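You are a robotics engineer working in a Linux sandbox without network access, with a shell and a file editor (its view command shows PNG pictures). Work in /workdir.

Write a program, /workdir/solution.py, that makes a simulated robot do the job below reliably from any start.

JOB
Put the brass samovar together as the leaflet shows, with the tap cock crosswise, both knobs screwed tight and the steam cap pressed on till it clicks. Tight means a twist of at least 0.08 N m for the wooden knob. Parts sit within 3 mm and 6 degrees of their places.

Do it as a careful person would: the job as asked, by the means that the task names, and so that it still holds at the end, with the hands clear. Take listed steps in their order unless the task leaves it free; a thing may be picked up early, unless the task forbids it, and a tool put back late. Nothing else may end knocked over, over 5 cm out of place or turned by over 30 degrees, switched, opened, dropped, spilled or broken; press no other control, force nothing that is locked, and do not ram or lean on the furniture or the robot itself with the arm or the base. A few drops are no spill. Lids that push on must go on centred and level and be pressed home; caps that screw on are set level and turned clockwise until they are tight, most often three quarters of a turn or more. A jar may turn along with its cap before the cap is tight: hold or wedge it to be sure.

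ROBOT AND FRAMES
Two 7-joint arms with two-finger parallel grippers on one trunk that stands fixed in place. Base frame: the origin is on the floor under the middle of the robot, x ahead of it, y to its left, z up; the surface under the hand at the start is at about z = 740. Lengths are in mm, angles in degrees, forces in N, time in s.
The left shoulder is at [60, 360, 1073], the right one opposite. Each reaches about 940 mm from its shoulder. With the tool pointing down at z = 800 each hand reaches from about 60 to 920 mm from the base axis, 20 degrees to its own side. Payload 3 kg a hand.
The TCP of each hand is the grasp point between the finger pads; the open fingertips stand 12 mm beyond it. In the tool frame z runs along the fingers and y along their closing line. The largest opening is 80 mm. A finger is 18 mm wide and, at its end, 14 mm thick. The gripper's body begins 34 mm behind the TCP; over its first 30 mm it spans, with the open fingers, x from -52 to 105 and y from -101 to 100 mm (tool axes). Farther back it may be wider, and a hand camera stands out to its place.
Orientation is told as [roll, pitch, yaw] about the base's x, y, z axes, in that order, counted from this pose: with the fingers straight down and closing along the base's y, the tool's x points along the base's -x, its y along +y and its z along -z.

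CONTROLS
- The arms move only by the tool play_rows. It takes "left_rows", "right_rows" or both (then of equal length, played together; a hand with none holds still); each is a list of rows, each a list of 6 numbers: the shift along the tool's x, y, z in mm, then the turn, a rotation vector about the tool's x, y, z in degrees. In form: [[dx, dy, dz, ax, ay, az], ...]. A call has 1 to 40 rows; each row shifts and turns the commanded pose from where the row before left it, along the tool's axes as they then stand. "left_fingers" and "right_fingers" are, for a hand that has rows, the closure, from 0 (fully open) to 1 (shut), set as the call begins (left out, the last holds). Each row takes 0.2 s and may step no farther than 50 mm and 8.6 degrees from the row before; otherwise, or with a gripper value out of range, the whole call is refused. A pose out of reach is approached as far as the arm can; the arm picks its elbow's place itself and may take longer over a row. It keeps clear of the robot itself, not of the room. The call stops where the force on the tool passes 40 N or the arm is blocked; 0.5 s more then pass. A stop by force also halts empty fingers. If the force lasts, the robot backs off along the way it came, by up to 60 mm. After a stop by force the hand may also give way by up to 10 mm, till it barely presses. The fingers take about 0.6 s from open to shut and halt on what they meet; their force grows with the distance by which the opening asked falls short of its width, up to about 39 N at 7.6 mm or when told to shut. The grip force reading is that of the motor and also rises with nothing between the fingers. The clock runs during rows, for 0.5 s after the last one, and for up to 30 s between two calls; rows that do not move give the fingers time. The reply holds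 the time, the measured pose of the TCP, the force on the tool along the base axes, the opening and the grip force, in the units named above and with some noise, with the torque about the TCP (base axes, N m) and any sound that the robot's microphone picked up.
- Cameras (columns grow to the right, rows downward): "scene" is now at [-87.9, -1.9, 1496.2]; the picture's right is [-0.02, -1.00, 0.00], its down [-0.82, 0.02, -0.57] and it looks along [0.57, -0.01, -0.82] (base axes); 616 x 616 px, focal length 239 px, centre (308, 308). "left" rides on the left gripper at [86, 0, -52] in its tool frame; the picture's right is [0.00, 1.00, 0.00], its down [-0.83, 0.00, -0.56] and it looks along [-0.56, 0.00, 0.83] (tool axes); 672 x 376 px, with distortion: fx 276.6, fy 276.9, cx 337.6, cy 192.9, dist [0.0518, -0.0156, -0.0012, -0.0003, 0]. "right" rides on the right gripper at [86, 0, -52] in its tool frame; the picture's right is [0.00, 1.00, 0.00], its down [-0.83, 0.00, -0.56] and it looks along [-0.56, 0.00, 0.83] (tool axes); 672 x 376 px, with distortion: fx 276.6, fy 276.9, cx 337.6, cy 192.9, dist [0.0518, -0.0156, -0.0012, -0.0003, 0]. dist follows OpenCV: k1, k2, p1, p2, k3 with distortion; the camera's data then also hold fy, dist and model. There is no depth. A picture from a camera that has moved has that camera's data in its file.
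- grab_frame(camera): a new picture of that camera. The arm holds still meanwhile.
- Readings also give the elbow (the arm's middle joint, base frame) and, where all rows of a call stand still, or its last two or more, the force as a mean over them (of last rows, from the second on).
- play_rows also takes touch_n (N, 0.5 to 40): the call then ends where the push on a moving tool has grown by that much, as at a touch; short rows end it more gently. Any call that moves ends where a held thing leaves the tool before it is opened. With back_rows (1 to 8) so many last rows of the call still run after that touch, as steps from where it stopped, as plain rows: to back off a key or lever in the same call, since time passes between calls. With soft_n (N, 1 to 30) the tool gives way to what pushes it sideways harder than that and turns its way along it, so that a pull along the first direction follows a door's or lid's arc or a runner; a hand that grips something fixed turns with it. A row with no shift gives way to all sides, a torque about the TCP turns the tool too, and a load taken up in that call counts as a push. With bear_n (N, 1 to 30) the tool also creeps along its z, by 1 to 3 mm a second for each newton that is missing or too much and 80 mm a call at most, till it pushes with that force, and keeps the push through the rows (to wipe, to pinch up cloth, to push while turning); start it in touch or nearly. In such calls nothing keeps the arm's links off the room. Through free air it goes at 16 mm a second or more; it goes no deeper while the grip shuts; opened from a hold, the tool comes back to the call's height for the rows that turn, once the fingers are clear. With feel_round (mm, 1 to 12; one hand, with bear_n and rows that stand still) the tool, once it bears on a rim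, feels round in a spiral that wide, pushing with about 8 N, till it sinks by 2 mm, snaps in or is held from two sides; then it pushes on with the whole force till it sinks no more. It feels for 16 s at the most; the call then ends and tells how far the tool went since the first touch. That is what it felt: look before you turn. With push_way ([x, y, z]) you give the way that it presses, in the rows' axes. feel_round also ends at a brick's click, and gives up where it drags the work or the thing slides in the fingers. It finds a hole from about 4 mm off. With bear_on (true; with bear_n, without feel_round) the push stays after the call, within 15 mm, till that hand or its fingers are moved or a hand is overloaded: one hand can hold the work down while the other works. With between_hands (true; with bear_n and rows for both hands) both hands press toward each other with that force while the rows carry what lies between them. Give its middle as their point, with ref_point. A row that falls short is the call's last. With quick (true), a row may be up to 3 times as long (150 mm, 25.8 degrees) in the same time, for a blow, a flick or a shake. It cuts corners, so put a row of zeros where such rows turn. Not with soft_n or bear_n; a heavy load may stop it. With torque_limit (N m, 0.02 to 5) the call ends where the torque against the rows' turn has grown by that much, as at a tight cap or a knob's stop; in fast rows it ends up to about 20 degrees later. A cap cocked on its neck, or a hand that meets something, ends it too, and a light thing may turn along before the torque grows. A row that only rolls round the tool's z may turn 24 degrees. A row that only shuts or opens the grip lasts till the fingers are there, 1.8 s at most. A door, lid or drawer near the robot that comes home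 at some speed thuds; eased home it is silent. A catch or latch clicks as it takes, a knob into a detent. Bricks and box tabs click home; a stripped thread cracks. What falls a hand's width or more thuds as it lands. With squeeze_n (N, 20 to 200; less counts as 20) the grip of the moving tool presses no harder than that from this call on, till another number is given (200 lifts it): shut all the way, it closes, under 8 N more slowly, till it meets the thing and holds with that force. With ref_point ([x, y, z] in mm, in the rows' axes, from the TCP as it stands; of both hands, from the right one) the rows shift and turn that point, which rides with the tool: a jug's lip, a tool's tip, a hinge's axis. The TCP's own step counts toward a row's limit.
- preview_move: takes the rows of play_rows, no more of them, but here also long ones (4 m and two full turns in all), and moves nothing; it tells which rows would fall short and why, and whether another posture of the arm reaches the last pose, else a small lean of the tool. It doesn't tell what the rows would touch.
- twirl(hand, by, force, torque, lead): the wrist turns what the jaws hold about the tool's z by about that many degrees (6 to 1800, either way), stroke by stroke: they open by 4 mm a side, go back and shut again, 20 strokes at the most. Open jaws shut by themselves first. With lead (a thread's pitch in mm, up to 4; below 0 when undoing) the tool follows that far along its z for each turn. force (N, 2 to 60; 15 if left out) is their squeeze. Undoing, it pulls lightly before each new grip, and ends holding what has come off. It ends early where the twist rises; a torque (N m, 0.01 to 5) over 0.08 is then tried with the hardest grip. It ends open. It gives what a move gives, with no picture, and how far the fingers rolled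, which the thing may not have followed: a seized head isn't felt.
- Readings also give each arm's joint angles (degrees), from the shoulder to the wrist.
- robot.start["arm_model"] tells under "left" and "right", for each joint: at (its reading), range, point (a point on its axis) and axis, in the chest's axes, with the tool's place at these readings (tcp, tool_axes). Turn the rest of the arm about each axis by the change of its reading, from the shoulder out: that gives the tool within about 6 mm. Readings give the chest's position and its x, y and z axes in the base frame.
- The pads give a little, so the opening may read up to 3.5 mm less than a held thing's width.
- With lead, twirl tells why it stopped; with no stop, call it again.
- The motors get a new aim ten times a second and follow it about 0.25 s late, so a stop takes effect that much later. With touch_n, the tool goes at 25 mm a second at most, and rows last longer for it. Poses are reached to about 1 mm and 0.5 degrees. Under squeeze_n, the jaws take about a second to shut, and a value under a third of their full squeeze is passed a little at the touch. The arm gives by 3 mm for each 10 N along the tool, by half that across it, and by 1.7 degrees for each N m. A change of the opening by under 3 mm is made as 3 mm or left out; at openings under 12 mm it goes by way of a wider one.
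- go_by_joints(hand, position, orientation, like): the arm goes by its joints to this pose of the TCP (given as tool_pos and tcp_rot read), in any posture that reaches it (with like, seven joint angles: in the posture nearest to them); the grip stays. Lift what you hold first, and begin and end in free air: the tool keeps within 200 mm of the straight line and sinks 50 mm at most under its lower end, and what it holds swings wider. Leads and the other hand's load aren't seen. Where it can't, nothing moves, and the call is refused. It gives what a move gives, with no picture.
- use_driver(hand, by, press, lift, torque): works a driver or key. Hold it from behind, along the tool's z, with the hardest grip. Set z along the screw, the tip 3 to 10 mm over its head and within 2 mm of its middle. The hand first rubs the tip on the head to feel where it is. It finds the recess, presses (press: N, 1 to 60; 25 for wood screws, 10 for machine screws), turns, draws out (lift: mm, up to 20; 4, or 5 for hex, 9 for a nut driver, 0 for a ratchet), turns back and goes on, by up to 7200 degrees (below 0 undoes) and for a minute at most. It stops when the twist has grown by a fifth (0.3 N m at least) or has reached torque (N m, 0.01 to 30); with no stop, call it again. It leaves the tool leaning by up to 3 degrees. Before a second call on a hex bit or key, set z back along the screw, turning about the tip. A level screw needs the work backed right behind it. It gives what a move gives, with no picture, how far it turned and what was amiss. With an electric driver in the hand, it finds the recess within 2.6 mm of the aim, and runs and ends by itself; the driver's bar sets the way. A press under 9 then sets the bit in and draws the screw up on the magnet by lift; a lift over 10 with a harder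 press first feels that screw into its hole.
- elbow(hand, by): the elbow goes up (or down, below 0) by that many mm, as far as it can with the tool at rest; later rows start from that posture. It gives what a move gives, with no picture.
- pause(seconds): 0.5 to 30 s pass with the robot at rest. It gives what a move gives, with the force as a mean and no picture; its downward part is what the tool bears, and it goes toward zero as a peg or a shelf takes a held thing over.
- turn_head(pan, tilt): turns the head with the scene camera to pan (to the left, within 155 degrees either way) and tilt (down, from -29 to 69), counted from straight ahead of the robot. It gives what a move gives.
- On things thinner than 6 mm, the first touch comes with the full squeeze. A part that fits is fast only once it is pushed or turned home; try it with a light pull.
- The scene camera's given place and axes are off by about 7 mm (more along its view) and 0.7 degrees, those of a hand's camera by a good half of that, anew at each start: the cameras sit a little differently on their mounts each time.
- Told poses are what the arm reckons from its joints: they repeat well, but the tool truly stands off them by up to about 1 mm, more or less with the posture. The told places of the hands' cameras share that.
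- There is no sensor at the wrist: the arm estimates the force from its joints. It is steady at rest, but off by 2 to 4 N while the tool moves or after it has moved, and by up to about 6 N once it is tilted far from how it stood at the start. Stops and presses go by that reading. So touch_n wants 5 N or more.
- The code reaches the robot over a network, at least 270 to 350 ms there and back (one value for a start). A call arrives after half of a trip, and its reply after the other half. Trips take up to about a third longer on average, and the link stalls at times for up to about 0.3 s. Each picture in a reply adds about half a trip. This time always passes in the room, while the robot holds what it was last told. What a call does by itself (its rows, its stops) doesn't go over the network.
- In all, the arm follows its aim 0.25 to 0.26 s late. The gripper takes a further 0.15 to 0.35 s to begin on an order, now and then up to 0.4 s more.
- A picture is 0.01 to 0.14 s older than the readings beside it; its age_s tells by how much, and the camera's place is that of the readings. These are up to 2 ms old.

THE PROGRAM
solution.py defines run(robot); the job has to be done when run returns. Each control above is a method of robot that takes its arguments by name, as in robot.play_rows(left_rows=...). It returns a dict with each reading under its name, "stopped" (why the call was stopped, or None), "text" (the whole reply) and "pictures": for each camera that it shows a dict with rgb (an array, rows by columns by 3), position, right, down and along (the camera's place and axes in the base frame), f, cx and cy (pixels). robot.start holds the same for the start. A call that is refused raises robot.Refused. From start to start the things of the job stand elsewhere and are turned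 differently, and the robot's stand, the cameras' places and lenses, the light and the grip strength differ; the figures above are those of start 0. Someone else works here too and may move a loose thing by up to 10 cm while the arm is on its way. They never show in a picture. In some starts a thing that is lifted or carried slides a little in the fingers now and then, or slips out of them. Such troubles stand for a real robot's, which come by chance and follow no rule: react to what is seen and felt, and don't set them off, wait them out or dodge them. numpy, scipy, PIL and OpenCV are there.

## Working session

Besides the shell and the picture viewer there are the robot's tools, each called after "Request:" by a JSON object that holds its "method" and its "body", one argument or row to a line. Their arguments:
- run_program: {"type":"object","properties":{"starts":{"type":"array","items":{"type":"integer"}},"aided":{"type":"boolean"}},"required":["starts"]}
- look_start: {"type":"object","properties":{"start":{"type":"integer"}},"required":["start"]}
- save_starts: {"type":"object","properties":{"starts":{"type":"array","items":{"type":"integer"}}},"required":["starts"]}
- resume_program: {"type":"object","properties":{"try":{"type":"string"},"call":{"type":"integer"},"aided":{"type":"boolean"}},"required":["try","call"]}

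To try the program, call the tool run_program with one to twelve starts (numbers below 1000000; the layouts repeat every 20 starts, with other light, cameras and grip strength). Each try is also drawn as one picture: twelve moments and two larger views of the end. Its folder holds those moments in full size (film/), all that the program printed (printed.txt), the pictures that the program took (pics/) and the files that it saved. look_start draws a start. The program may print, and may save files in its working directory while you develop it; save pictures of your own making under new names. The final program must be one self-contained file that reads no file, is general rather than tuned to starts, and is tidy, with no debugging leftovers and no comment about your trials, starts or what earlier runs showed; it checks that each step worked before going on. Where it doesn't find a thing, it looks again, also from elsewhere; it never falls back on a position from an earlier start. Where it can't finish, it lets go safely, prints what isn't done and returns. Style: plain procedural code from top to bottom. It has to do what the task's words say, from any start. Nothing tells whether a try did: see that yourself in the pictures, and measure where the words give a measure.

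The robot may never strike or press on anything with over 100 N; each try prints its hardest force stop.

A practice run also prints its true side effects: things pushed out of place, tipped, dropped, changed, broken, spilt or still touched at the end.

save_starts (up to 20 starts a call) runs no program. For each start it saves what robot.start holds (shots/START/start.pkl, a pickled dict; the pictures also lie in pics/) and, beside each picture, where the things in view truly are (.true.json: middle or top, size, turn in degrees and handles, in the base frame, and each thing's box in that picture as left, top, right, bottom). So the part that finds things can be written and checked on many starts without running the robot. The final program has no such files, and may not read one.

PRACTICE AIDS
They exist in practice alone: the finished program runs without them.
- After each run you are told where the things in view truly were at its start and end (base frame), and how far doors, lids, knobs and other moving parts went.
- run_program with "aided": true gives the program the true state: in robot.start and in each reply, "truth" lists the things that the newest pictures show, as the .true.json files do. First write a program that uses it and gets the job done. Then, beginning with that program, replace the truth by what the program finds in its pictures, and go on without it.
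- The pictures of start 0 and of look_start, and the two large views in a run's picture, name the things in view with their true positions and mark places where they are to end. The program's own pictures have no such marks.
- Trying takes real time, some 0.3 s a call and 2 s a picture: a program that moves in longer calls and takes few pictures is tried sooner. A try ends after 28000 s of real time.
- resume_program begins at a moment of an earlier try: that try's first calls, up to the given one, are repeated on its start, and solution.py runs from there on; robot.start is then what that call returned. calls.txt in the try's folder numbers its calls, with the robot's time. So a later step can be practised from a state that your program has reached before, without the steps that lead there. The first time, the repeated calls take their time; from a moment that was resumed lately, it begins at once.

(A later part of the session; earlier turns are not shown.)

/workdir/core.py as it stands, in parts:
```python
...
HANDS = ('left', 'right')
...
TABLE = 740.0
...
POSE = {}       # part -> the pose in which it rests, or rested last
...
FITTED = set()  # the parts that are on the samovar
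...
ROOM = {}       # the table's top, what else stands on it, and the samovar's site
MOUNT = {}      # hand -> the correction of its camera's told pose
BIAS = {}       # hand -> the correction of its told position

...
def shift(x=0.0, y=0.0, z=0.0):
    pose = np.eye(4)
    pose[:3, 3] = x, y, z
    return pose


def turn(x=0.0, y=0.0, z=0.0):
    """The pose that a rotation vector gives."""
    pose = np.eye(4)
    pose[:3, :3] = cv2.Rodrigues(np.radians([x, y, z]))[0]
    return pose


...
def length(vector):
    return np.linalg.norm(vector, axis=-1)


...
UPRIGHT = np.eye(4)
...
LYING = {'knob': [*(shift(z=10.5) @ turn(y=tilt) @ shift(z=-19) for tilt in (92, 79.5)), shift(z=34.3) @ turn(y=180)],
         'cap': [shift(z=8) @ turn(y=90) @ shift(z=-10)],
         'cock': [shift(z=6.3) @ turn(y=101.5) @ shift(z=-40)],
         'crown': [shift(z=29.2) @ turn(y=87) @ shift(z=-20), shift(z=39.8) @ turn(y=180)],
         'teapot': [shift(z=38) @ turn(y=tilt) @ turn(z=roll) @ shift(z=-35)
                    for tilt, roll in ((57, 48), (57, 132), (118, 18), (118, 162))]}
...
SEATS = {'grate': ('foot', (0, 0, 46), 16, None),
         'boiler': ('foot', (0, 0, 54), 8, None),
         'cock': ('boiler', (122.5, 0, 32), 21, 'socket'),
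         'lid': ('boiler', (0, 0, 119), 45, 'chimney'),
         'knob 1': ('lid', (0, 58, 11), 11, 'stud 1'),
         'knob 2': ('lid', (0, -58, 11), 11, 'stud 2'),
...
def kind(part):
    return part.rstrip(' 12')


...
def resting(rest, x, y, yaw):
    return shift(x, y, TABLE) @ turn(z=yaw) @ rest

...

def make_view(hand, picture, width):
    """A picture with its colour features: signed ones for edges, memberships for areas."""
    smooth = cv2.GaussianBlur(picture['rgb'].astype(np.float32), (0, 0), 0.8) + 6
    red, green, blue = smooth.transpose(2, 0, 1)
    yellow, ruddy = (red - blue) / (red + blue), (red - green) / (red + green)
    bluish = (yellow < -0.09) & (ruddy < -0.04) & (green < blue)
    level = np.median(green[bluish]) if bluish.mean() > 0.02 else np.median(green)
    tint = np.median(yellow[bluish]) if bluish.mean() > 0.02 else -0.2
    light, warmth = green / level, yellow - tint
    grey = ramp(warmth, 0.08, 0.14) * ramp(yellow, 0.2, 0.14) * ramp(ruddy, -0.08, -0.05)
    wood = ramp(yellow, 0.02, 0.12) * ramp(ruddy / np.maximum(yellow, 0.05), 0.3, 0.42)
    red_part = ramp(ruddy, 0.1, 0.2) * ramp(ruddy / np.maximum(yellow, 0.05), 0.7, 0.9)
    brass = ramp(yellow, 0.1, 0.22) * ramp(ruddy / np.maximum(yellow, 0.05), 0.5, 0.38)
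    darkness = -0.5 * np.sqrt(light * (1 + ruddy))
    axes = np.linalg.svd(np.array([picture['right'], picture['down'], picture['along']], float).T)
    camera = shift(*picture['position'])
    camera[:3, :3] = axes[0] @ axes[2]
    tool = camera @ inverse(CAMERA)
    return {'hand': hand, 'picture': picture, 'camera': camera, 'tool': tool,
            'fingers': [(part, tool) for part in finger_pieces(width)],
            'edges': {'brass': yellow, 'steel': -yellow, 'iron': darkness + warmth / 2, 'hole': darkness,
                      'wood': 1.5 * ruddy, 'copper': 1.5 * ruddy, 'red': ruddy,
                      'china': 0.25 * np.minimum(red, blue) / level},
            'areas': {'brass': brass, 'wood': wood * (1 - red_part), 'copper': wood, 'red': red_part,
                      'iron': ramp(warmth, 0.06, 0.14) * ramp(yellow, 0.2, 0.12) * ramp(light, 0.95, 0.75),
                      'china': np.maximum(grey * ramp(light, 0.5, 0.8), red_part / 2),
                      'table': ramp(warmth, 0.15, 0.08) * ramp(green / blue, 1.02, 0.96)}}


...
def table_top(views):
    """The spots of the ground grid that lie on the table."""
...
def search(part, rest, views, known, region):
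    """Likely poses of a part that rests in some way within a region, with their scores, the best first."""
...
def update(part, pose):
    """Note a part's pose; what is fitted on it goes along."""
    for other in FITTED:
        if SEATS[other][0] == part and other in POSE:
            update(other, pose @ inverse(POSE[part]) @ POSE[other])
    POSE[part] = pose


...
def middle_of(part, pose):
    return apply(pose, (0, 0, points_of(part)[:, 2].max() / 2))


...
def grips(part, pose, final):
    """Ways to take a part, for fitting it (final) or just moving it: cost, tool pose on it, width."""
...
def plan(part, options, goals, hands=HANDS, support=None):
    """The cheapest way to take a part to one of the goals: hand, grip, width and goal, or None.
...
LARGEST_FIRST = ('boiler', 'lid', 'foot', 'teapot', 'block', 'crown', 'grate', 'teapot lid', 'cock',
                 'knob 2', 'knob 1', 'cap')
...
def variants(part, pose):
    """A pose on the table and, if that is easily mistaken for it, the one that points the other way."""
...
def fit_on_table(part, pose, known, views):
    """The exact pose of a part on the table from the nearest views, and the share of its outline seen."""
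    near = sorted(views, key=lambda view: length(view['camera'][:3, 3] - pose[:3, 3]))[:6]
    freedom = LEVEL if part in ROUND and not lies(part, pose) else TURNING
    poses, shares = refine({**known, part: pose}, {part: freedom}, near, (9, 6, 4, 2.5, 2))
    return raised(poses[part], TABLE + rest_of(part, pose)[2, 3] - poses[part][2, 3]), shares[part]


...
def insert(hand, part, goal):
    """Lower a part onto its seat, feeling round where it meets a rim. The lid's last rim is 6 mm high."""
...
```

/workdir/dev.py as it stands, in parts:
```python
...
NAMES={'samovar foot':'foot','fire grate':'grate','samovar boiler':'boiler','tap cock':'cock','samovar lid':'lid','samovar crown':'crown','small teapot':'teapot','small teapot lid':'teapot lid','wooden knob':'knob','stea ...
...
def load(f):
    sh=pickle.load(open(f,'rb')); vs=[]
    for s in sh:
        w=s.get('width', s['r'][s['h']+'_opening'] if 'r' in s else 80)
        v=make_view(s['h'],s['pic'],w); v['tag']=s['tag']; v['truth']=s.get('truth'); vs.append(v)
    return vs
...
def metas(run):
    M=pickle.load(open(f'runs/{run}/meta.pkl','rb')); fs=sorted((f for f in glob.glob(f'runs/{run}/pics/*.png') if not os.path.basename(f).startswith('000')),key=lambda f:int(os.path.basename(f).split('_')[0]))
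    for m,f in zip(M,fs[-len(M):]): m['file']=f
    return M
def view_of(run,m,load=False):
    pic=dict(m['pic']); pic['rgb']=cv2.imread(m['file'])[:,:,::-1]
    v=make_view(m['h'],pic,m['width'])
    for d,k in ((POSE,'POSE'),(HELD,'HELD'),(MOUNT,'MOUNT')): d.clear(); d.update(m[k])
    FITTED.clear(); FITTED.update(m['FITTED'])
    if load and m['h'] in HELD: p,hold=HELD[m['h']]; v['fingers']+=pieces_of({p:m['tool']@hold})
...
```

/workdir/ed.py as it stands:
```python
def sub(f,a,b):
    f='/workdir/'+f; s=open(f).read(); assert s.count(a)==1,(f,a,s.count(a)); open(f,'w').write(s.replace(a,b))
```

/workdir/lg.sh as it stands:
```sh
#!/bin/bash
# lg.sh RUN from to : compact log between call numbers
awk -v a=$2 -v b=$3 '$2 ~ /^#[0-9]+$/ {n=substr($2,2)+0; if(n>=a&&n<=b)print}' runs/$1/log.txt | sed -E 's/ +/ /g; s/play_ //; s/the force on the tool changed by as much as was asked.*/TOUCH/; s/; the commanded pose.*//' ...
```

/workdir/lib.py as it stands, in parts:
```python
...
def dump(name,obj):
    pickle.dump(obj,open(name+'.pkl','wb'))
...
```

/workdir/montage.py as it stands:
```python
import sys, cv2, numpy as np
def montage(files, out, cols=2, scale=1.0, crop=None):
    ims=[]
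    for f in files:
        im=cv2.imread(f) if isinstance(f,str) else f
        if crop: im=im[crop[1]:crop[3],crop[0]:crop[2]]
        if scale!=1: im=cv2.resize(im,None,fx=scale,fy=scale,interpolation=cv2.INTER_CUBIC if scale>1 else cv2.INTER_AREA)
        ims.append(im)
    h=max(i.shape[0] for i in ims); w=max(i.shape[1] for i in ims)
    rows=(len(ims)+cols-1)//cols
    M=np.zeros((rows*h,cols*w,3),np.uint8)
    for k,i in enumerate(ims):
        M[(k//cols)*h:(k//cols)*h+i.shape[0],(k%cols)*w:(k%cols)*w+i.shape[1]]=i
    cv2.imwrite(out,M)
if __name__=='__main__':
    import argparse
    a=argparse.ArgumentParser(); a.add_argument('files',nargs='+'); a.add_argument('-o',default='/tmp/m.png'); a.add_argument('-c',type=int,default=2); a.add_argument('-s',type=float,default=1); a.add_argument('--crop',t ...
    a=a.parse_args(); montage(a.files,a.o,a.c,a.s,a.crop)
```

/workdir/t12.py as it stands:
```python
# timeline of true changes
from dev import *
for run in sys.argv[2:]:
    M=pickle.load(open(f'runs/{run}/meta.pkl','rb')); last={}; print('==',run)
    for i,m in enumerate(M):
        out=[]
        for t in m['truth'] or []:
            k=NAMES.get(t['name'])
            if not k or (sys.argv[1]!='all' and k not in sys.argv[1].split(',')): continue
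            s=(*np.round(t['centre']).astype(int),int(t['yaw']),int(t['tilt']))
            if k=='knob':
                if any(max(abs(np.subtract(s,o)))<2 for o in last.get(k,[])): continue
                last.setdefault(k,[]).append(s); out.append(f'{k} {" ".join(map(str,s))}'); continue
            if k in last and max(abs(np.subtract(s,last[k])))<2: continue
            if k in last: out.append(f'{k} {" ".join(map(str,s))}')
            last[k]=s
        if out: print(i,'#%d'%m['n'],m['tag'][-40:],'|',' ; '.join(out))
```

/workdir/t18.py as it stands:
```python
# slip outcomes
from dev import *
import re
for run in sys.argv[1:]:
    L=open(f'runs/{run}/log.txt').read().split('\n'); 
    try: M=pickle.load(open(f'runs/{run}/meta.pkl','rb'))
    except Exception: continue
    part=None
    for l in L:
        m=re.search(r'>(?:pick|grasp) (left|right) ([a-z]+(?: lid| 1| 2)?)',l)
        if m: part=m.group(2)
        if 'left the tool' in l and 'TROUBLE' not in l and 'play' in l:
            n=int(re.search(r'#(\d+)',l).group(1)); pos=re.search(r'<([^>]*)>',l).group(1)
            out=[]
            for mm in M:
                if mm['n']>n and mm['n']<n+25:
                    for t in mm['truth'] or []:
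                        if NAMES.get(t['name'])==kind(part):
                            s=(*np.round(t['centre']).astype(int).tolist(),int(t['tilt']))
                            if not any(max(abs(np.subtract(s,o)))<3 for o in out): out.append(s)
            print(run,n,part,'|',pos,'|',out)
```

```bash
cd /workdir && python3 t18.py $(ls runs | grep -E "^(021|027)") 2>&1 | tail -60; for r in $(ls runs | grep -E "^(016|017|021|027)"); do grep -h "<choose_site" runs/$r/log.txt | tail -1 | grep -oE "<[0-9.]+ -?[0-9.]+" | tr -d '<' | sed "s/^/$r /"; done | tr '\n' ';'
```

```text
021_start136 46 grate | 550.0 7.9 911.9 y180.0 l0.2 | [(550, 6, 753, 0)]
021_start136 92 cock | 414.9 434.8 810.4 y132.5 l0.1 | [(417, 434, 769, 0)]
021_start136 123 cock | 416.5 434.3 810.9 y132.3 l0.2 | [(418, 434, 769, 0)]
021_start136 213 cap | 576.2 288.9 892.7 y144.0 l4.6 | [(532, 177, 748, 90)]
021_start136 330 boiler | 729.6 324.2 925.3 y-103.9 l0.4 | [(766, 324, 824, 0)]
021_start138 76 knob 2 | 504.0 280.3 860.1 y173.2 l3.3 | [(434, -56, 751, 92), (538, 244, 751, 92)]
021_start138 193 boiler | 686.9 254.0 992.3 y156.7 l0.2 | [(683, 256, 824, 0)]
021_start138 437 cap | 631.4 274.4 910.3 y176.2 l19.0 | [(744, 265, 748, 90)]
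021_start143 111 boiler | 639.6 223.6 979.1 y134.0 l0.3 | [(650, 261, 824, 0)]
021_start143 172 cock | 459.5 -119.7 810.4 y-89.9 l25.0 | [(485, -80, 749, 101)]
021_start143 495 crown | 387.2 -36.2 800.4 y90.1 l0.4 | [(387, -36, 760, 0)]
021_start146 147 knob 2 | 559.8 340.1 804.8 y-120.3 l0.2 | [(379, 94, 751, 92), (561, 340, 757, 0)]
021_start146 149 knob 2 | 559.6 340.5 811.6 y-120.2 l0.2 | [(379, 94, 751, 92), (561, 340, 757, 0)]
021_start146 527 crown | 539.3 279.8 880.1 y-89.8 l45.2 | []
021_start146 564 crown | 527.0 343.9 1017.6 y134.8 l0.0 | []
021_start150 477 crown | 640.1 360.6 948.4 y119.9 l0.2 | [(549, 393, 760, 0)]
021_start150 539 teapot | 618.8 16.5 1093.0 y-40.5 l0.1 | [(702, -272, 776, 0)]
027_start160 160 boiler | 745.6 444.6 920.0 y-177.5 l0.4 | [(723, 477, 824, 0)]
027_start163 44 cock | 502.3 -198.0 821.3 y-162.5 l0.2 | [(502, -147, 769, 0)]
027_start163 361 knob 1 | 459.8 200.0 874.3 y90.0 l0.4 | [(453, 124, 750, 79), (579, 443, 751, 92)]
027_start163 616 crown | 588.6 224.0 1032.3 y134.4 l0.1 | [(431, 250, 760, 0)]
027_start165 120 grate | 619.8 39.7 858.5 y119.9 l0.3 | [(621, 40, 799, 0)]
027_start167 150 boiler | 553.9 325.3 991.5 y102.8 l0.4 | [(488, 328, 824, 0)]
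027_start167 250 lid | 655.7 -275.1 795.9 y-133.8 l0.1 | [(657, -276, 754, 0)]
027_start167 438 cap | 538.1 300.5 980.4 y135.7 l0.5 | [(539, 300, 751, 0)]
027_start168 358 cap | 560.6 366.0 874.7 y-176.3 l0.1 | [(575, 347, 748, 89)]
027_start168 421 cap | 734.5 23.1 959.9 y-99.8 l32.7 | [(748, 60, 748, 89)]
027_start168 483 cap | 736.1 13.8 961.1 y-100.2 l31.6 | [(593, 136, 748, 89)]
027_start168 514 crown | 641.0 279.8 799.4 y-180.0 l0.1 | [(639, 280, 760, 0)]
027_start170 44 lid | 577.7 -61.1 843.7 y150.2 l0.1 | [(577, -60, 754, 0)]
027_start170 140 grate | 443.8 158.8 785.7 y-165.0 l0.1 | [(443, 160, 753, 0)]
027_start170 254 lid | 639.7 -460.7 860.6 y-150.2 l0.0 | [(640, -461, 754, 0)]
016_start112 600.0 -20.0;016_start113 620.8 19.6;016_start114 620.0 -40.0;016_start115 620.0 -20.0;016_start116 600.0 20.0;016_start117 640.0 0.0;016_start118 580.0 0.0;016_start119 580.0 0.0;016_start120 580.0 0.0;016_start121 640.7 -0.3;016_start122 580.0 0.0;016_start123 620.0 40.0;017_start124 620.0 -20.0;017_start125 590.0 -17.6;017_start126 640.0 0.0;017_start127 640.0 0.0;017_start128 600.0 -20.0;017_start129 620.9 -20.7;017_start130 620.0 20.0;017_start131 620.0 40.0;017_start132 600.0 -20.0;017_start133 620.0 20.0;017_start134 620.0 -40.0;017_start135 620.0 -20.0;021_start136 640.6 -0.7;021_start137 640.2 0.7;021_start138 580.6 -1.2;021_start139 580.0 0.0;021_start140 580.0 0.0;021_start141 640.0 0.0;021_start142 580.0 0.0;021_start143 621.3 38.8;021_start145 590.4 -17.5;021_start146 640.0 0.0;021_start150 620.0 20.0;021_start152 600.0 -20.0;027_start160 580.8 -0.2;027_start161 640.0 0.0;027_start162 580.0 0.0;027_start163 620.0 -40.0;027_start164 640.0 0.0;027_start165 620.0 40.0;027_start166 640.0 0.0;027_start167 641.1 -1.1;027_start168 580.0 0.0;027_start169 620.0 -20.0;027_start170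 621.1 19.2;027_start171 600.0 20.0;
```

```bash
cd /workdir && grep -E "TROUBLE|>rearrange|>fit|>take_stock|>hand_over|>set_aside|>pick|>set_down|left the tool" runs/027_start168/log.txt | grep -v "  !TROUBLE" | cut -c1-170 | tail -50; python3 t12.py cock,cap,boiler 027_start168 | tail -40
```

```text
  1489 #446    >pick left cap <-7.3 2.7 11.6 y-110.0 l90.0> 23
  1502 #453    >set_down left <635.0 408.7 748.0 y-60.0 l90.0>
  1516 #457   >rearrange cap
  1525 #461    >pick left cap <-5.3 0.0 -3.0 y0.0 l90.0> 15
  1537 #467    >hand_over left
  1574 #482    >set_aside right
  1574 #482     >set_down right <640.0 -460.0 740.0 y-120.0 l0.0> 9
  1577 #483        . play_ r 40  <736.1 13.8 961.1 y-100.2 l31.6> F [-1.8  0.1 -0.5] o 0.0 j [8, 22, -70] -79 {'stopped': 'stopped in row 12 (right hand): the held thing 
  1587 #486  >take_stock
  1616 #504  >fit cap
  1616 #504   >rearrange cap
  1641 #508    >pick left crown <0.0 0.0 35.0 y180.0 l0.0> 58
  1654 #514       . play_ l 4  <641.0 279.8 799.4 y-180.0 l0.1> F [-2.1  2.6  0.5] o 48.1 j [-7, 14, 18] 8 {'stopped': 'stopped in row 4 (left hand): the held thing left 
  1663 #517  >take_stock
  1692 #535  >fit cap
  1692 #535   >rearrange cap
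  1718 #539    >pick left crown <0.0 0.0 35.0 y180.0 l0.0> 58
  1732 #545    >set_down left <640.0 340.0 740.0 y0.0 l0.0>
  1742 #549   >rearrange cap
  1742 #549   >rearrange cap
  1742 #549   >rearrange cap
  1742 #549   >rearrange cap
  1752 #552  >take_stock
  1782 #570  >fit cap
  1782 #570   >rearrange cap
  1782 #570   >rearrange cap
  1782 #570   >rearrange cap
  1782 #570   >rearrange cap
  1782 #570   >rearrange cap
  1801 #571  >take_stock
  1830 #589  >fit cap
  1830 #589   >rearrange cap
  1830 #589   >rearrange cap
  1830 #589   >rearrange cap
  1830 #589   >rearrange cap
  1830 #589   >rearrange cap
  1850 #590  >take_stock
  1882 #609  >fit cap
  1882 #609   >rearrange cap
  1882 #609   >rearrange cap
  1882 #609   >rearrange cap
  1882 #609   >rearrange cap
  1882 #609   >rearrange cap
  1899 #610  >take_stock
  1929 #628  >fit cap
  1929 #628   >rearrange cap
  1929 #628   >rearrange cap
  1929 #628   >rearrange cap
  1929 #628   >rearrange cap
  1929 #628   >rearrange cap
== 027_start168
49 #187 ut_right:left,boiler/inspect:left,boiler | boiler 540 0 878 -90 0
56 #208 t:cock/insert_cock:right/spout_end:right | cock 459 0 882 -89 4
57 #210 t:cock/insert_cock:right/spout_end:right | cock 458 0 873 -89 3
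58 #212 t:cock/insert_cock:right/spout_end:right | cock 458 -1 864 -89 1
59 #217 /put_right:right,cock/inspect:right,cock | cock 458 0 855 -89 0
73 #278 _right:right,knob 1/inspect:right,knob 1 | boiler 541 -4 878 -84 0 ; cock 459 -12 855 -71 0
90 #364 take_stock: | cap 575 347 748 63 89
101 #398 fit:cap/rearrange:cap/locate:left,cap | cap 502 301 748 -63 89
104 #410 fit:cap/rearrange:cap/hand_over:left | cap 659 265 916 123 43
106 #427 take_stock: | cap 748 60 748 62 89
117 #460 fit:cap/rearrange:cap/locate:left,cap | cap 639 398 748 31 89
120 #473 fit:cap/rearrange:cap/hand_over:left | cap 660 267 917 19 43
122 #489 take_stock: | cap 593 136 748 46 89
```

```bash
cd /workdir && ./lg.sh 027_start168 408 424 230 | grep -v -E "refine|identify"; ./lg.sh 027_start168 474 486 230 | grep -v -E "refine|identify"; ls runs/027_start168/ runs/027_start168/film
```

```text
 1400 #408 . r 11 <660.2 206.3 975.5 y-172.9 l45.0> F [-2.6 -1.8 -1.6] o 45.1 j [28, 16, -1] -7 
 1400 #409 snap 104 right
 1403 #410 . r 11 <660.1 206.3 975.5 y-89.5 l45.0> F [-2.6 -0.6 -1.7] o 45.1 j [19, 30, -75] -87 
 1403 #411 snap 105 right
 1405 #412 . r 4 {'right_fingers': 0.65} <660.1 235.7 942.1 y-89.7 l44.9> F [-1.6 1.1 -1.8] o 28.1 j [23, 28, -73] -86 
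 1408 #413 . r 9 {'touch_n': 8} <660.1 256.8 921.3 y-89.7 l44.9> F [-2.3 -0.5 -1.9] o 28.1 j [26, 27, -72] -83 
 1408 #413 >squeeze right cap <659.9 271.5 907.3 y-89.7 l44.9> <0.0 0.0 20.5 y-0.0 l0.0> 15
 1409 #414 . r 2 <660.2 256.8 921.5 y-90.2 l45.0> F [-2.7 -0.9 -1.6] o 28.1 j [26, 27, -72] -83 
 1411 #415 . r 2 <660.2 256.8 921.5 y-90.2 l45.0> F [-2.7 -0.9 -1.6] o 28.1 j [26, 27, -72] -83 
 1412 #416 . r 2 {'right_fingers': 1.0} <659.5 257.0 921.2 y-89.7 l44.9> F [-5.4 -1.1 -1.7] o 14.5 j [26, 27, -72] -83 
 1414 #417 . l 2 {'left_fingers': 0.6} <660.4 280.0 909.9 y89.6 l45.0> F [-0.4 0.5 -2.3] o 32.1 j [-15, 13, -126] -129 
 1416 #418 . l 6 <660.1 329.1 959.2 y89.6 l45.0> F [ 0.4 1. -1.7] o 32.1 j [-18, 11, -125] -127 
 1417 #419 . r 3 <659.9 239.4 939.3 y-89.7 l45.0> F [-2.8 0.2 -2.6] o 14.5 j [25, 26, -74] -85 
 1422 #420 . l 17 {'left_fingers': 0.0} <429.8 519.7 1080.4 y-179.9 l0.2> F [-0.4 3.1 0.2] o 79.6 j [-33, 9, -27] -23 
 1422 #420 >set_aside right
 1422 #420 >set_down right <640.0 -460.0 740.0 y-120.0 l0.0> 9
 1425 #421 . r 40 <734.5 23.1 959.9 y-99.8 l32.7> F [-2.3 0.6 -2.3] o 0.0 j [10, 20, -72] -80 {'stopped': 'stopped in row 12 (right hand): the held thing left the tool
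 1425 #421 !TROUBLE the right hand was stopped on its way (stopped in row 12 (right hand): the held thing left the tool
 1425 #421 !TROUBLE the right hand was stopped on its way (stopped in row 12 (right hand): the held thing left the tool
 1425 #421 !TROUBLE the right hand was stopped on its way (stopped in row 12 (right hand): the held thing left the tool
 1425 #421 !TROUBLE the right hand was stopped on its way (stopped in row 12 (right hand): the held thing left the tool
 1425 #421 >let_go
 1427 #422 . pause r 0 {'seconds': 1.5} <734.5 23.4 959.8 y-99.8 l32.6> F [-2.1 0.2 -2.6] o 0.0 j [10, 20, -72] -79 
 1427 #422 >note_drop right
 1430 #423 . r 7 <734.0 -6.2 1006.0 y-99.8 l32.6> F [-0.9 -0.1 -1.9] o 0.0 j [7, 20, -72] -79 
 1435 #424 . r 21 {'right_fingers': 0.0} <429.5 -520.4 1080.7 y179.9 l0.2> F [-0.6 -0.4 0.5] o 79.7 j [-22, -2, -22] -23 
 1435 #424 >take_stock
 1556 #474 snap 121 right
 1558 #475 . r 4 {'right_fingers': 0.65} <660.6 237.5 944.2 y-89.8 l44.9> F [-0.6 -0.6 -1.6] o 27.7 j [22, 30, -71] -85 
 1561 #476 . r 9 {'touch_n': 8} <661.1 259.1 922.8 y-90.3 l44.3> F [-1.5 -1.3 -2.2] o 27.7 j [26, 28, -69] -81 
 1561 #476 >squeeze right cap <660.7 273.3 908.3 y-90.1 l44.7> <0.0 0.0 20.5 y-0.0 l0.0> 15
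 1562 #477 . r 2 <661.3 258.9 922.7 y-89.8 l44.8> F [-2.2 -0.1 -1.7] o 27.7 j [26, 29, -70] -82 
 1564 #478 . r 2 {'right_fingers': 1.0} <660.3 259.1 923.1 y-89.8 l44.8> F [-4.3 -0.1 -1.3] o 14.5 j [26, 29, -70] -82 
 1566 #479 . l 2 {'left_fingers': 0.6} <660.1 280.6 910.7 y90.3 l45.2> F [ 0.5 1.4 -1.7] o 32.1 j [-28, 27, -122] -129 
 1568 #480 . l 6 <660.2 331.0 960.5 y90.3 l45.2> F [-0.1 0.5 -1.1] o 32.1 j [-32, 25, -122] -126 
 1569 #481 . r 3 <661.2 241.0 940.6 y-89.8 l44.8> F [-1.2 -0.3 -2.5] o 14.5 j [22, 30, -71] -84 
 1574 #482 . l 17 {'left_fingers': 0.0} <430.2 521.6 1079.6 y-179.9 l0.2> F [-0.1 1.9 -1.8] o 80.1 j [-44, 19, -32] -24 
 1574 #482 >set_aside right
 1574 #482 >set_down right <640.0 -460.0 740.0 y-120.0 l0.0> 9
 1577 #483 . r 40 <736.1 13.8 961.1 y-100.2 l31.6> F [-1.8 0.1 -0.5] o 0.0 j [8, 22, -70] -79 {'stopped': 'stopped in row 12 (right hand): the held thing left the tool
 1577 #483 !TROUBLE the right hand was stopped on its way (stopped in row 12 (right hand): the held thing left the tool
 1577 #483 !TROUBLE the right hand was stopped on its way (stopped in row 12 (right hand): the held thing left the tool
 1577 #483 !TROUBLE the right hand was stopped on its way (stopped in row 12 (right hand): the held thing left the tool
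 1577 #483 !TROUBLE the right hand was stopped on its way (stopped in row 12 (right hand): the held thing left the tool
 1577 #483 >let_go
 1580 #484 . pause r 0 {'seconds': 1.5} <736.2 13.8 961.1 y-100.2 l31.6> F [-1.1 -1. -0.5] o 0.0 j [8, 22, -70] -79 
 1580 #484 >note_drop right
 1582 #485 . r 7 <736.0 -15.1 1007.9 y-100.2 l31.6> F [-3. -0.1 -1.6] o 0.0 j [5, 22, -71] -78 
 1587 #486 . r 21 {'right_fingers': 0.0} <430.5 -520.3 1079.8 y179.9 l0.2> F [-0.4 -1.6 -0.4] o 79.6 j [-24, 0, -23] -23 
 1587 #486 >take_stock
runs/027_start168/:
calls.txt
film
film.png
log.txt
meta.pkl
pics
printed.txt
room.pkl
solution.py

runs/027_start168/film:
00_0s.png
01_66s.png
02_136s.png
03_205s.png
04_292s.png
05_405s.png
06_631s.png
07_950s.png
08_1256s.png
09_1483s.png
10_1734s.png
11_1947s.png
```

View /workdir/runs/027_start168/film.png

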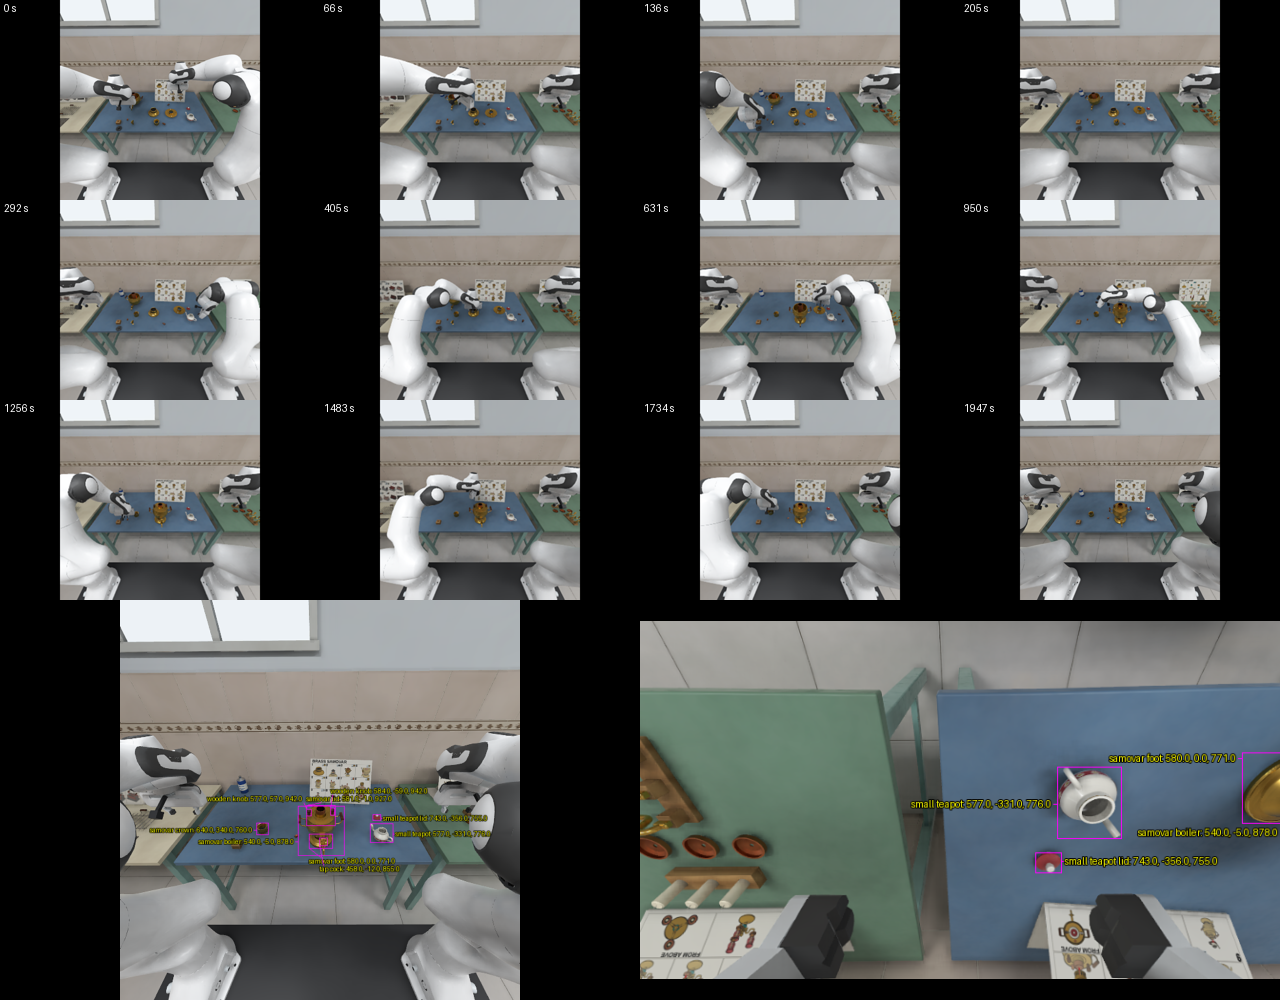

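```bash
cd /workdir && cat > t24.py <<'EOF'
# colour cast per camera: table's median colour
from dev import *
rows=[]
for run in sorted(r for r in os.listdir('runs') if r[:3] in ('016','017','021','022','023','027')):
    try: M=metas(run)
    except Exception: continue
    for h,idx in (('left',range(0,4)),('right',range(4,8))):
        cs=[];gs=[]
        for i in idx:
            im=cv2.imread(M[i]['file'])[:,:,::-1]
            s=cv2.GaussianBlur(im.astype(np.float32),(0,0),0.8)+6; r,g,b=s.transpose(2,0,1)
            y,ru=(r-b)/(r+b),(r-g)/(r+g); m=(y<-0.09)&(ru<-0.04)&(g<b)
            cs.append([*np.median(s[m],axis=0),m.mean()])
        c=np.mean(cs,0); rows.append((run,h,c[1],c[0]/c[1],c[2]/c[1],c[3]))
A=np.array([r[2:] for r in rows]); print(len(rows)); print('level r/g b/g share'); print(np.percentile(A,[0,5,50,95,100],axis=0))
for r in sorted(rows,key=lambda r:r[4])[:5]+sorted(rows,key=lambda r:r[4])[-3:]+sorted(rows,key=lambda r:r[2])[:3]: print(r[:2],np.round(r[2:],2))
EOF
python3 t24.py; python3 - <<'EOF'
import sys; sys.path.insert(0,'/workdir')
from dev import *
ims=[]
for run,i in (('027_start165',39),('027_start165',40),('027_start170',106)):
    M=metas(run); v=view_of(run,M[i]); a=v['areas']
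    im=np.dstack([a['table'],a['brass'],a['wood']])*255
    ims.append(np.hstack([cv2.rotate(np.ascontiguousarray(v['picture']['rgb'][:,:,::-1]),cv2.ROTATE_180),cv2.rotate(im.astype(np.uint8),cv2.ROTATE_180)]))
cv2.imwrite('/tmp/m.png',np.vstack(ims))
EOF
```

```text
140
level r/g b/g share
[[ 77.96   0.71   1.04   0.4 ]
 [ 94.43   0.76   1.12   0.44]
 [108.51   0.8    1.2    0.51]
 [122.83   0.84   1.31   0.57]
 [128.08   0.87   1.36   0.75]]
('027_start165', 'left') [94.53  0.83  1.04  0.48]
('027_start165', 'right') [78.1   0.86  1.11  0.49]
('023_start139', 'right') [98.8   0.86  1.11  0.44]
('021_start139', 'right') [98.81  0.86  1.11  0.44]
('022_start139', 'right') [98.81  0.86  1.11  0.44]
('022_start142', 'left') [107.29   0.78   1.36   0.56]
('021_start142', 'left') [107.25   0.78   1.36   0.56]
('023_start142', 'left') [107.3    0.78   1.36   0.56]
('016_start114', 'right') [77.96  0.81  1.16  0.49]
('027_start165', 'right') [78.1   0.86  1.11  0.49]
('016_start114', 'left') [89.17  0.83  1.12  0.54]
```

View /tmp/m.png

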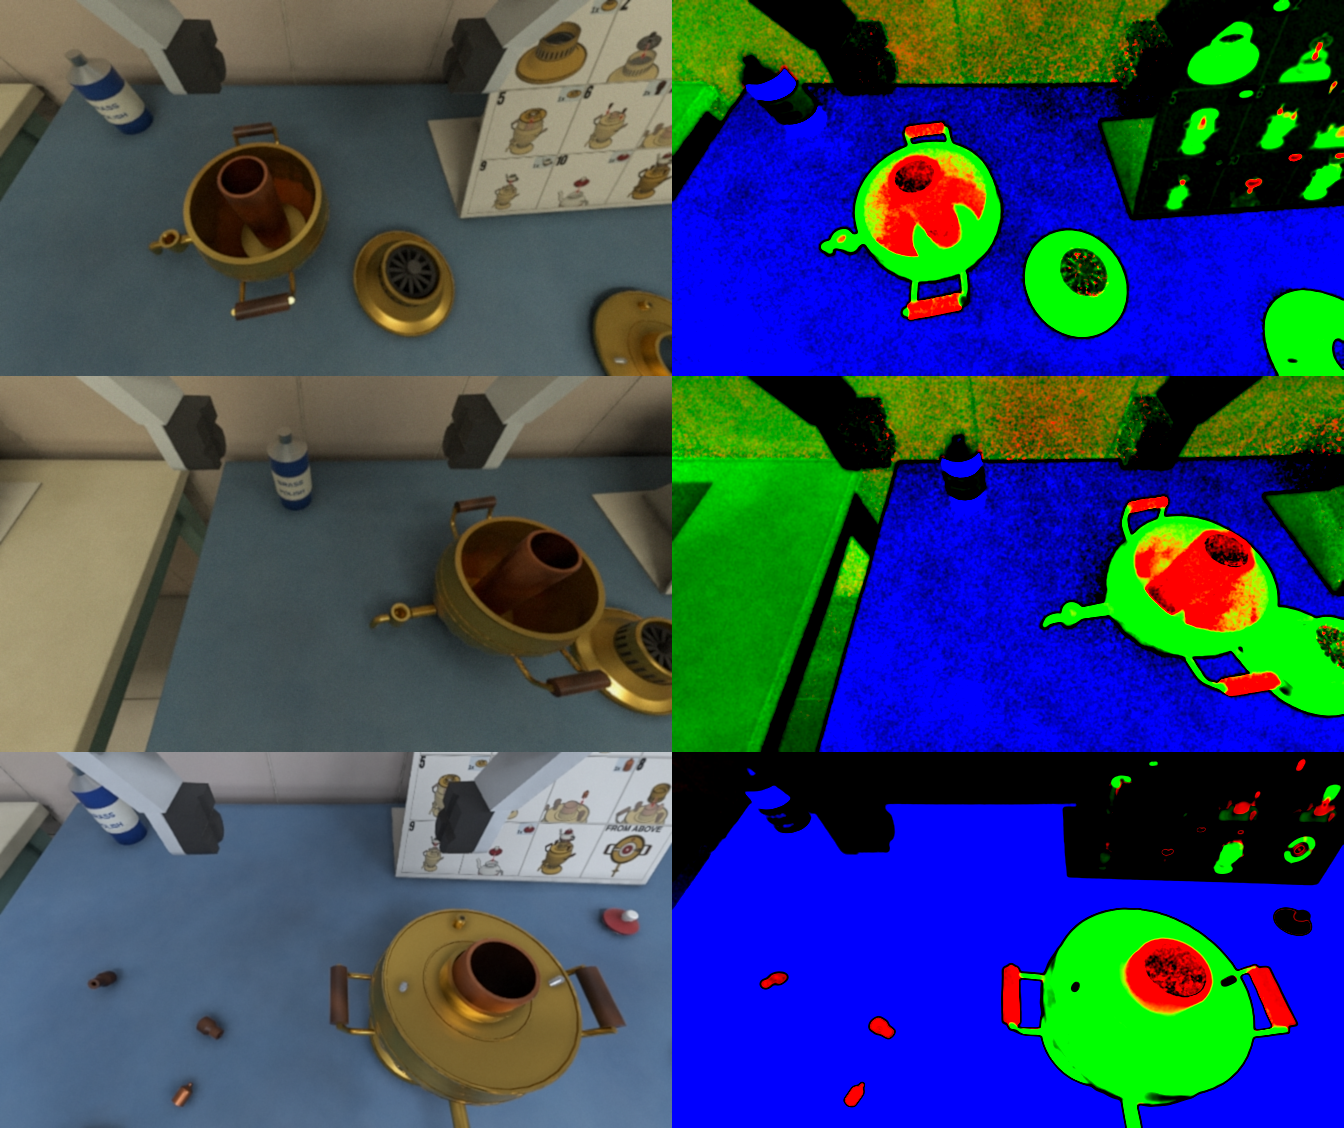

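```bash
cd /workdir && cat > t25.py <<'EOF'
# rank-based estimate of the table's colour from the first picture of each hand
from dev import *
rows=[]; seen=set()
for run in sorted(r for r in os.listdir('runs') if r[:3] in ('016','017','021','022','023','027')):
    try: M=metas(run)
    except Exception: continue
    if run[4:] in seen: continue
    seen.add(run[4:])
    for i in (0,4):
        s=cv2.GaussianBlur(cv2.imread(M[i]['file'])[:,:,::-1].astype(np.float32),(0,0),0.8)+6
        ratio=s[...,0]/s[...,2]
        c=np.median(s[ratio<np.median(ratio)],axis=0)
        r,g,b=s.transpose(2,0,1); y,ru=(r-b)/(r+b),(r-g)/(r+g); m=(y<-0.09)&(ru<-0.04)&(g<b)
        rows.append((c[1],c[0]/c[1],c[2]/c[1],m.mean()))
A=np.array(rows); print(len(A)); print(np.percentile(A,[0,5,50,95,100],axis=0))
EOF
python3 t25.py
```

```text
96
[[ 76.23   0.7    1.05   0.36]
 [ 90.27   0.76   1.13   0.45]
 [111.16   0.79   1.2    0.58]
 [126.11   0.83   1.29   0.71]
 [132.34   0.87   1.36   0.86]]
```

```bash
cd /workdir && python3 - <<'EOF'
from ed import sub
sub('src/a_base.py', """BIAS = {} """, """GAINS = {}      # hand -> the white balance of its camera
BIAS = {} """)
sub('src/b_vision.py', '''def make_view(hand, picture, width):
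    """A picture with its colour features: signed ones for edges, memberships for areas."""
    smooth = cv2.GaussianBlur(picture['rgb'].astype(np.float32), (0, 0), 0.8) + 6
    red, green, blue = smooth.transpose(2, 0, 1)
''', '''def channels(hand, picture):
    """A picture's red, green and blue, balanced by the table, which is the bluest third of a camera's first one."""
    smooth = cv2.GaussianBlur(picture['rgb'].astype(np.float32), (0, 0), 0.8) + 6
    if hand not in GAINS:
        warmth = cv2.GaussianBlur(smooth[..., 0] / smooth[..., 2], (0, 0), 3)
        GAINS[hand] = np.float32([87, 110, 134]) / np.median(smooth[warmth < np.percentile(warmth, 33)], axis=0)
    return (smooth * GAINS[hand]).transpose(2, 0, 1)


def make_view(hand, picture, width):
    """A picture with its colour features: signed ones for edges, memberships for areas."""
    red, green, blue = channels(hand, picture)
''')
sub('dev.py', """    for m,f in zip(M,fs[-len(M):]): m['file']=f
""", """    for m,f in zip(M,fs[-len(M):]): m['file']=f
    GAINS.clear()
    for h in HANDS:
        m=[m for m in M if m['h']==h][:1]
        if os.environ.get('NOWB'): GAINS[h]=np.ones(3,np.float32)
        elif m: channels(h,{'rgb':cv2.imread(m[0]['file'])[:,:,::-1]})
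""")
EOF
python3 build.py
cat > t26.py <<'EOF'
# scores and shares of true and false candidates over all surveys
from dev import *
import core
cv2.setNumThreads(1)
out=[]
for run in sys.argv[2:]:
    try: M=metas(run)
    except Exception: continue
    groups=[]; i=0
    while i<len(M)-7:
        g=M[i:i+8]
        if all(m['tag']=='take_stock:' and m['tool'][2,3]>1060 for m in g) and [m['h'] for m in g]==['left']*4+['right']*4:
            groups.append(i); i+=8
        else: i+=1
    last=None; n=0
    for i in groups:
        T=[t for m in M[i:i+8] for t in m['truth'] or [] if t['name'] in NAMES]
        key={(t['name'],*np.round(np.array(t['centre'])/10)) for t in T}
        if last is not None and len(key-last)==0: continue
        last=key; n+=1
        if n>4: break
        vs=[view_of(run,m) for m in M[i:i+8]]; MOUNT.update(M[-1]['MOUNT'])
        if i==0: ROOM['top']=table_top(vs)
        known={p:POSE[p] for p in POSE if 'boiler' in FITTED and (p in FITTED or p=='foot')} if i else {}
        for part in LARGEST_FIRST:
            if part in known or (i and part in FITTED): continue
            cs=[np.array(t['centre']) for t in T if NAMES[t['name']]==kind(part)]
            ts=[t for t in T if NAMES[t['name']]==kind(part)]
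            found=[o for rest in [UPRIGHT,*LYING.get(kind(part),[])] for o in search(part,rest,vs,known,ROOM['top'])[:2]]
            top=max([0]+[s for s,_ in found]); rows=[]
            for s,pose in found:
                if s>0.5*top:
                    for v in variants(part,pose):
                        p,sh=fit_on_table(part,v,known,vs); mid=middle_of(part,p)
                        d=[length((mid-c)[:2]) for c in cs]; k=int(np.argmin(d)) if d else None
                        near=bool(d) and d[k]<(50 if part=='boiler' else 12)
                        rows.append((s,sh,near,round(ts[k]['tilt']) if near else None,round(np.degrees(np.arccos(p[2,2]))),p))
            ontable=[t for t in ts if t['foot_top_z'][0]<745 and t['foot_top_z'][0]>735 and not any(kind(q)==kind(part) and length((middle_of(q,known[q])-t['centre'])[:2])<12 for q in known)]
            out.append((run,i,part,len(ontable),[r[:5] for r in rows]))
            good=[r for r in rows if r[2] or (part=='block' and r[1]>0.45)]
            if good: known[part]=max(good,key=lambda r:r[1])[5]
    pickle.dump(out,open(sys.argv[1],'wb'))
EOF
R=($(ls runs | grep -E "^(017|021|027)")); export OMP_NUM_THREADS=1 OPENBLAS_NUM_THREADS=1
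(python3 t26.py /tmp/wb.pkl ${R[@]} > /tmp/wb.log 2>&1 &) ; (NOWB=1 python3 t26.py /tmp/nowb.pkl ${R[@]} > /tmp/nowb.log 2>&1 &) ; sleep 240; cat /tmp/wb.log /tmp/nowb.log; python3 -c "
import pickle; o=pickle.load(open('/tmp/wb.pkl','rb')); print(len(o), o[-1][:3])"
```

```text
121 ('017_start128', 163, 'block')
```

```bash
cd /workdir && cat > t27.py <<'EOF'
# which places round the samovar can a dropped small part be taken from?
from dev import *
rng=np.random.default_rng(0)
ROOM['clutter']=np.zeros((0,4)); POSE.clear()
POSE['foot']=shift(610,0,TABLE); POSE['boiler']=POSE['foot']@shift(z=54)@turn(z=180)
for p in ('cock','lid'): POSE[p]=POSE['boiler']@shift(*SEATS[p][1])
FITTED.update(('boiler','cock','lid'))
part=sys.argv[1]; rest=[UPRIGHT,*LYING.get(kind(part),[])][int(sys.argv[2])]
print('angle ',*[f'{d:4d}' for d in range(85,221,15)])
for a in range(0,181,20):
    row=[]
    for d in range(85,221,15):
        ok=0
        for yaw in (0,45,90,135):
            POSE[part]=resting(rest,610+d*np.cos(np.radians(a)),d*np.sin(np.radians(a)),a+yaw+7)
            ok+=bool(plan(part,grips(part,POSE[part],False),[(0,None)]))
        row.append(ok)
    print(f'{a:5d} ',*[f'{x:4d}' for x in row],flush=True)
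EOF
OMP_NUM_THREADS=1 timeout 560 python3 t27.py cap 1
```

```text
angle    85  100  115  130  145  160  175  190  205  220
    0     0    0    0    0    0    0    0    0    0    0
   20     0    0    3    4    4    4    2    4    4    2
   40     0    0    2    4    4    4    4    4    4    4
   60     0    0    3    4    4    4    4    4    4    4
   80     0    0    0    0    0    4    4    4    4    4
  100     0    0    0    0    0    4    4    4    4    4
  120     0    0    2    4    4    4    4    4    4    4
  140     0    0    4    4    4    4    4    4    4    4
  160     0    0    0    0    3    4    4    4    4    4
  180     0    0    0    0    0    0    1    4    4    4
```

```bash
cd /workdir && cat > t28.py <<'EOF'
import pickle,sys,numpy as np
for f in sys.argv[1:]:
    o=pickle.load(open(f,'rb')); print(f,len(o),o[-1][0])
    for part in ('boiler','lid','foot','teapot','crown','grate','teapot lid','cock','knob 2','knob 1','cap'):
        rows=[x for x in o if x[2]==part]
        good=[(max(r[0] for r in x[4] if r[2]) if any(r[2] for r in x[4]) else 0, max([0]+[r[1] for r in x[4] if r[2]]),x[0],x[1]) for x in rows if x[3]]
        bad=[(r[1],r[0],x[0],x[1]) for x in rows for r in x[4] if not r[2]]
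        print(f'{part:10s} n={len(good)} score',*[f'{g[0]:.2f}' for g in sorted(good)[:5]],'med',f'{np.median([g[0] for g in good]):.2f}','| share',*[f'{g[1]:.2f}' for g in sorted(good,key=lambda g:g[1])[:5]],'| false',*[f'{b[0]:.2f}/{b[1]:.2f}' for b in sorted(bad)[::-1][:3]], '|', *[f'{g[2][9:]}@{g[3]}' for g in sorted(good)[:2]])
EOF
sleep 570; python3 t28.py /tmp/nowb.pkl /tmp/wb.pkl
```

```text
/tmp/nowb.pkl 540 021_start145
boiler     n=37 score 0.25 0.27 0.27 0.28 0.29 med 0.42 | share 0.55 0.60 0.61 0.61 0.61 | false | 140@0 129@19
lid        n=39 score 0.68 0.70 0.70 0.70 0.71 med 0.77 | share 0.65 0.66 0.67 0.67 0.68 | false | 125@0 139@0
foot       n=37 score 0.68 0.68 0.69 0.69 0.70 med 0.77 | share 0.87 0.89 0.89 0.90 0.91 | false | 138@51 140@0
teapot     n=53 score 0.43 0.44 0.44 0.45 0.46 med 0.61 | share 0.59 0.60 0.62 0.67 0.68 | false 0.35/0.36 0.34/0.47 0.30/0.34 | 135@67 128@17
crown      n=50 score 0.00 0.00 0.51 0.52 0.54 med 0.65 | share 0.00 0.00 0.57 0.70 0.75 | false 0.42/0.49 0.39/0.49 0.25/0.21 | 130@79 130@115
grate      n=33 score 0.82 0.83 0.87 0.88 0.90 med 0.93 | share 0.82 0.86 0.91 0.91 0.91 | false | 136@0 133@0
teapot lid n=53 score 0.61 0.64 0.64 0.65 0.65 med 0.72 | share 0.73 0.74 0.74 0.75 0.75 | false | 126@0 126@17
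cock       n=35 score 0.45 0.54 0.55 0.55 0.56 med 0.64 | share 0.64 0.70 0.71 0.71 0.73 | false 0.30/0.37 0.27/0.33 0.25/0.34 | 142@0 132@0
knob 2     n=47 score 0.56 0.56 0.56 0.57 0.58 med 0.77 | share 0.76 0.77 0.79 0.79 0.81 | false 0.50/0.43 0.47/0.48 0.45/0.45 | 140@0 145@80
knob 1     n=42 score 0.36 0.39 0.40 0.43 0.49 med 0.69 | share 0.67 0.70 0.71 0.74 0.76 | false 0.50/0.43 0.49/0.40 0.45/0.45 | 136@63 136@92
cap        n=50 score 0.47 0.58 0.61 0.62 0.63 med 0.71 | share 0.68 0.70 0.71 0.72 0.73 | false | 140@0 141@0
/tmp/wb.pkl 510 021_start143
boiler     n=35 score 0.31 0.31 0.32 0.34 0.34 med 0.45 | share 0.55 0.60 0.61 0.61 0.62 | false | 137@30 129@19
lid        n=37 score 0.67 0.73 0.74 0.74 0.74 med 0.80 | share 0.65 0.66 0.67 0.67 0.68 | false | 125@0 134@30
foot       n=35 score 0.69 0.70 0.71 0.72 0.72 med 0.78 | share 0.88 0.89 0.90 0.90 0.91 | false | 138@51 138@0
teapot     n=50 score 0.43 0.44 0.44 0.45 0.46 med 0.57 | share 0.61 0.62 0.64 0.66 0.67 | false 0.36/0.39 0.35/0.47 0.33/0.36 | 135@67 128@17
crown      n=47 score 0.00 0.00 0.58 0.59 0.59 med 0.66 | share 0.00 0.00 0.56 0.72 0.74 | false 0.43/0.44 0.40/0.44 0.23/0.20 | 130@79 130@115
grate      n=31 score 0.82 0.83 0.87 0.88 0.90 med 0.93 | share 0.83 0.86 0.91 0.91 0.91 | false | 136@0 133@0
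teapot lid n=50 score 0.61 0.64 0.65 0.67 0.67 med 0.72 | share 0.74 0.74 0.74 0.75 0.75 | false | 126@0 126@17
cock       n=33 score 0.51 0.57 0.57 0.59 0.59 med 0.68 | share 0.64 0.68 0.70 0.70 0.74 | false 0.33/0.36 0.29/0.37 0.21/0.35 | 132@0 126@0
knob 2     n=44 score 0.60 0.62 0.66 0.67 0.69 med 0.78 | share 0.77 0.77 0.78 0.80 0.80 | false 0.51/0.41 0.49/0.40 0.47/0.48 | 133@85 139@77
knob 1     n=40 score 0.51 0.51 0.52 0.53 0.54 med 0.70 | share 0.67 0.68 0.72 0.75 0.76 | false 0.51/0.41 0.49/0.40 0.47/0.37 | 138@51 136@63
cap        n=47 score 0.59 0.65 0.65 0.66 0.66 med 0.70 | share 0.65 0.68 0.71 0.73 0.73 | false | 141@0 137@60
```

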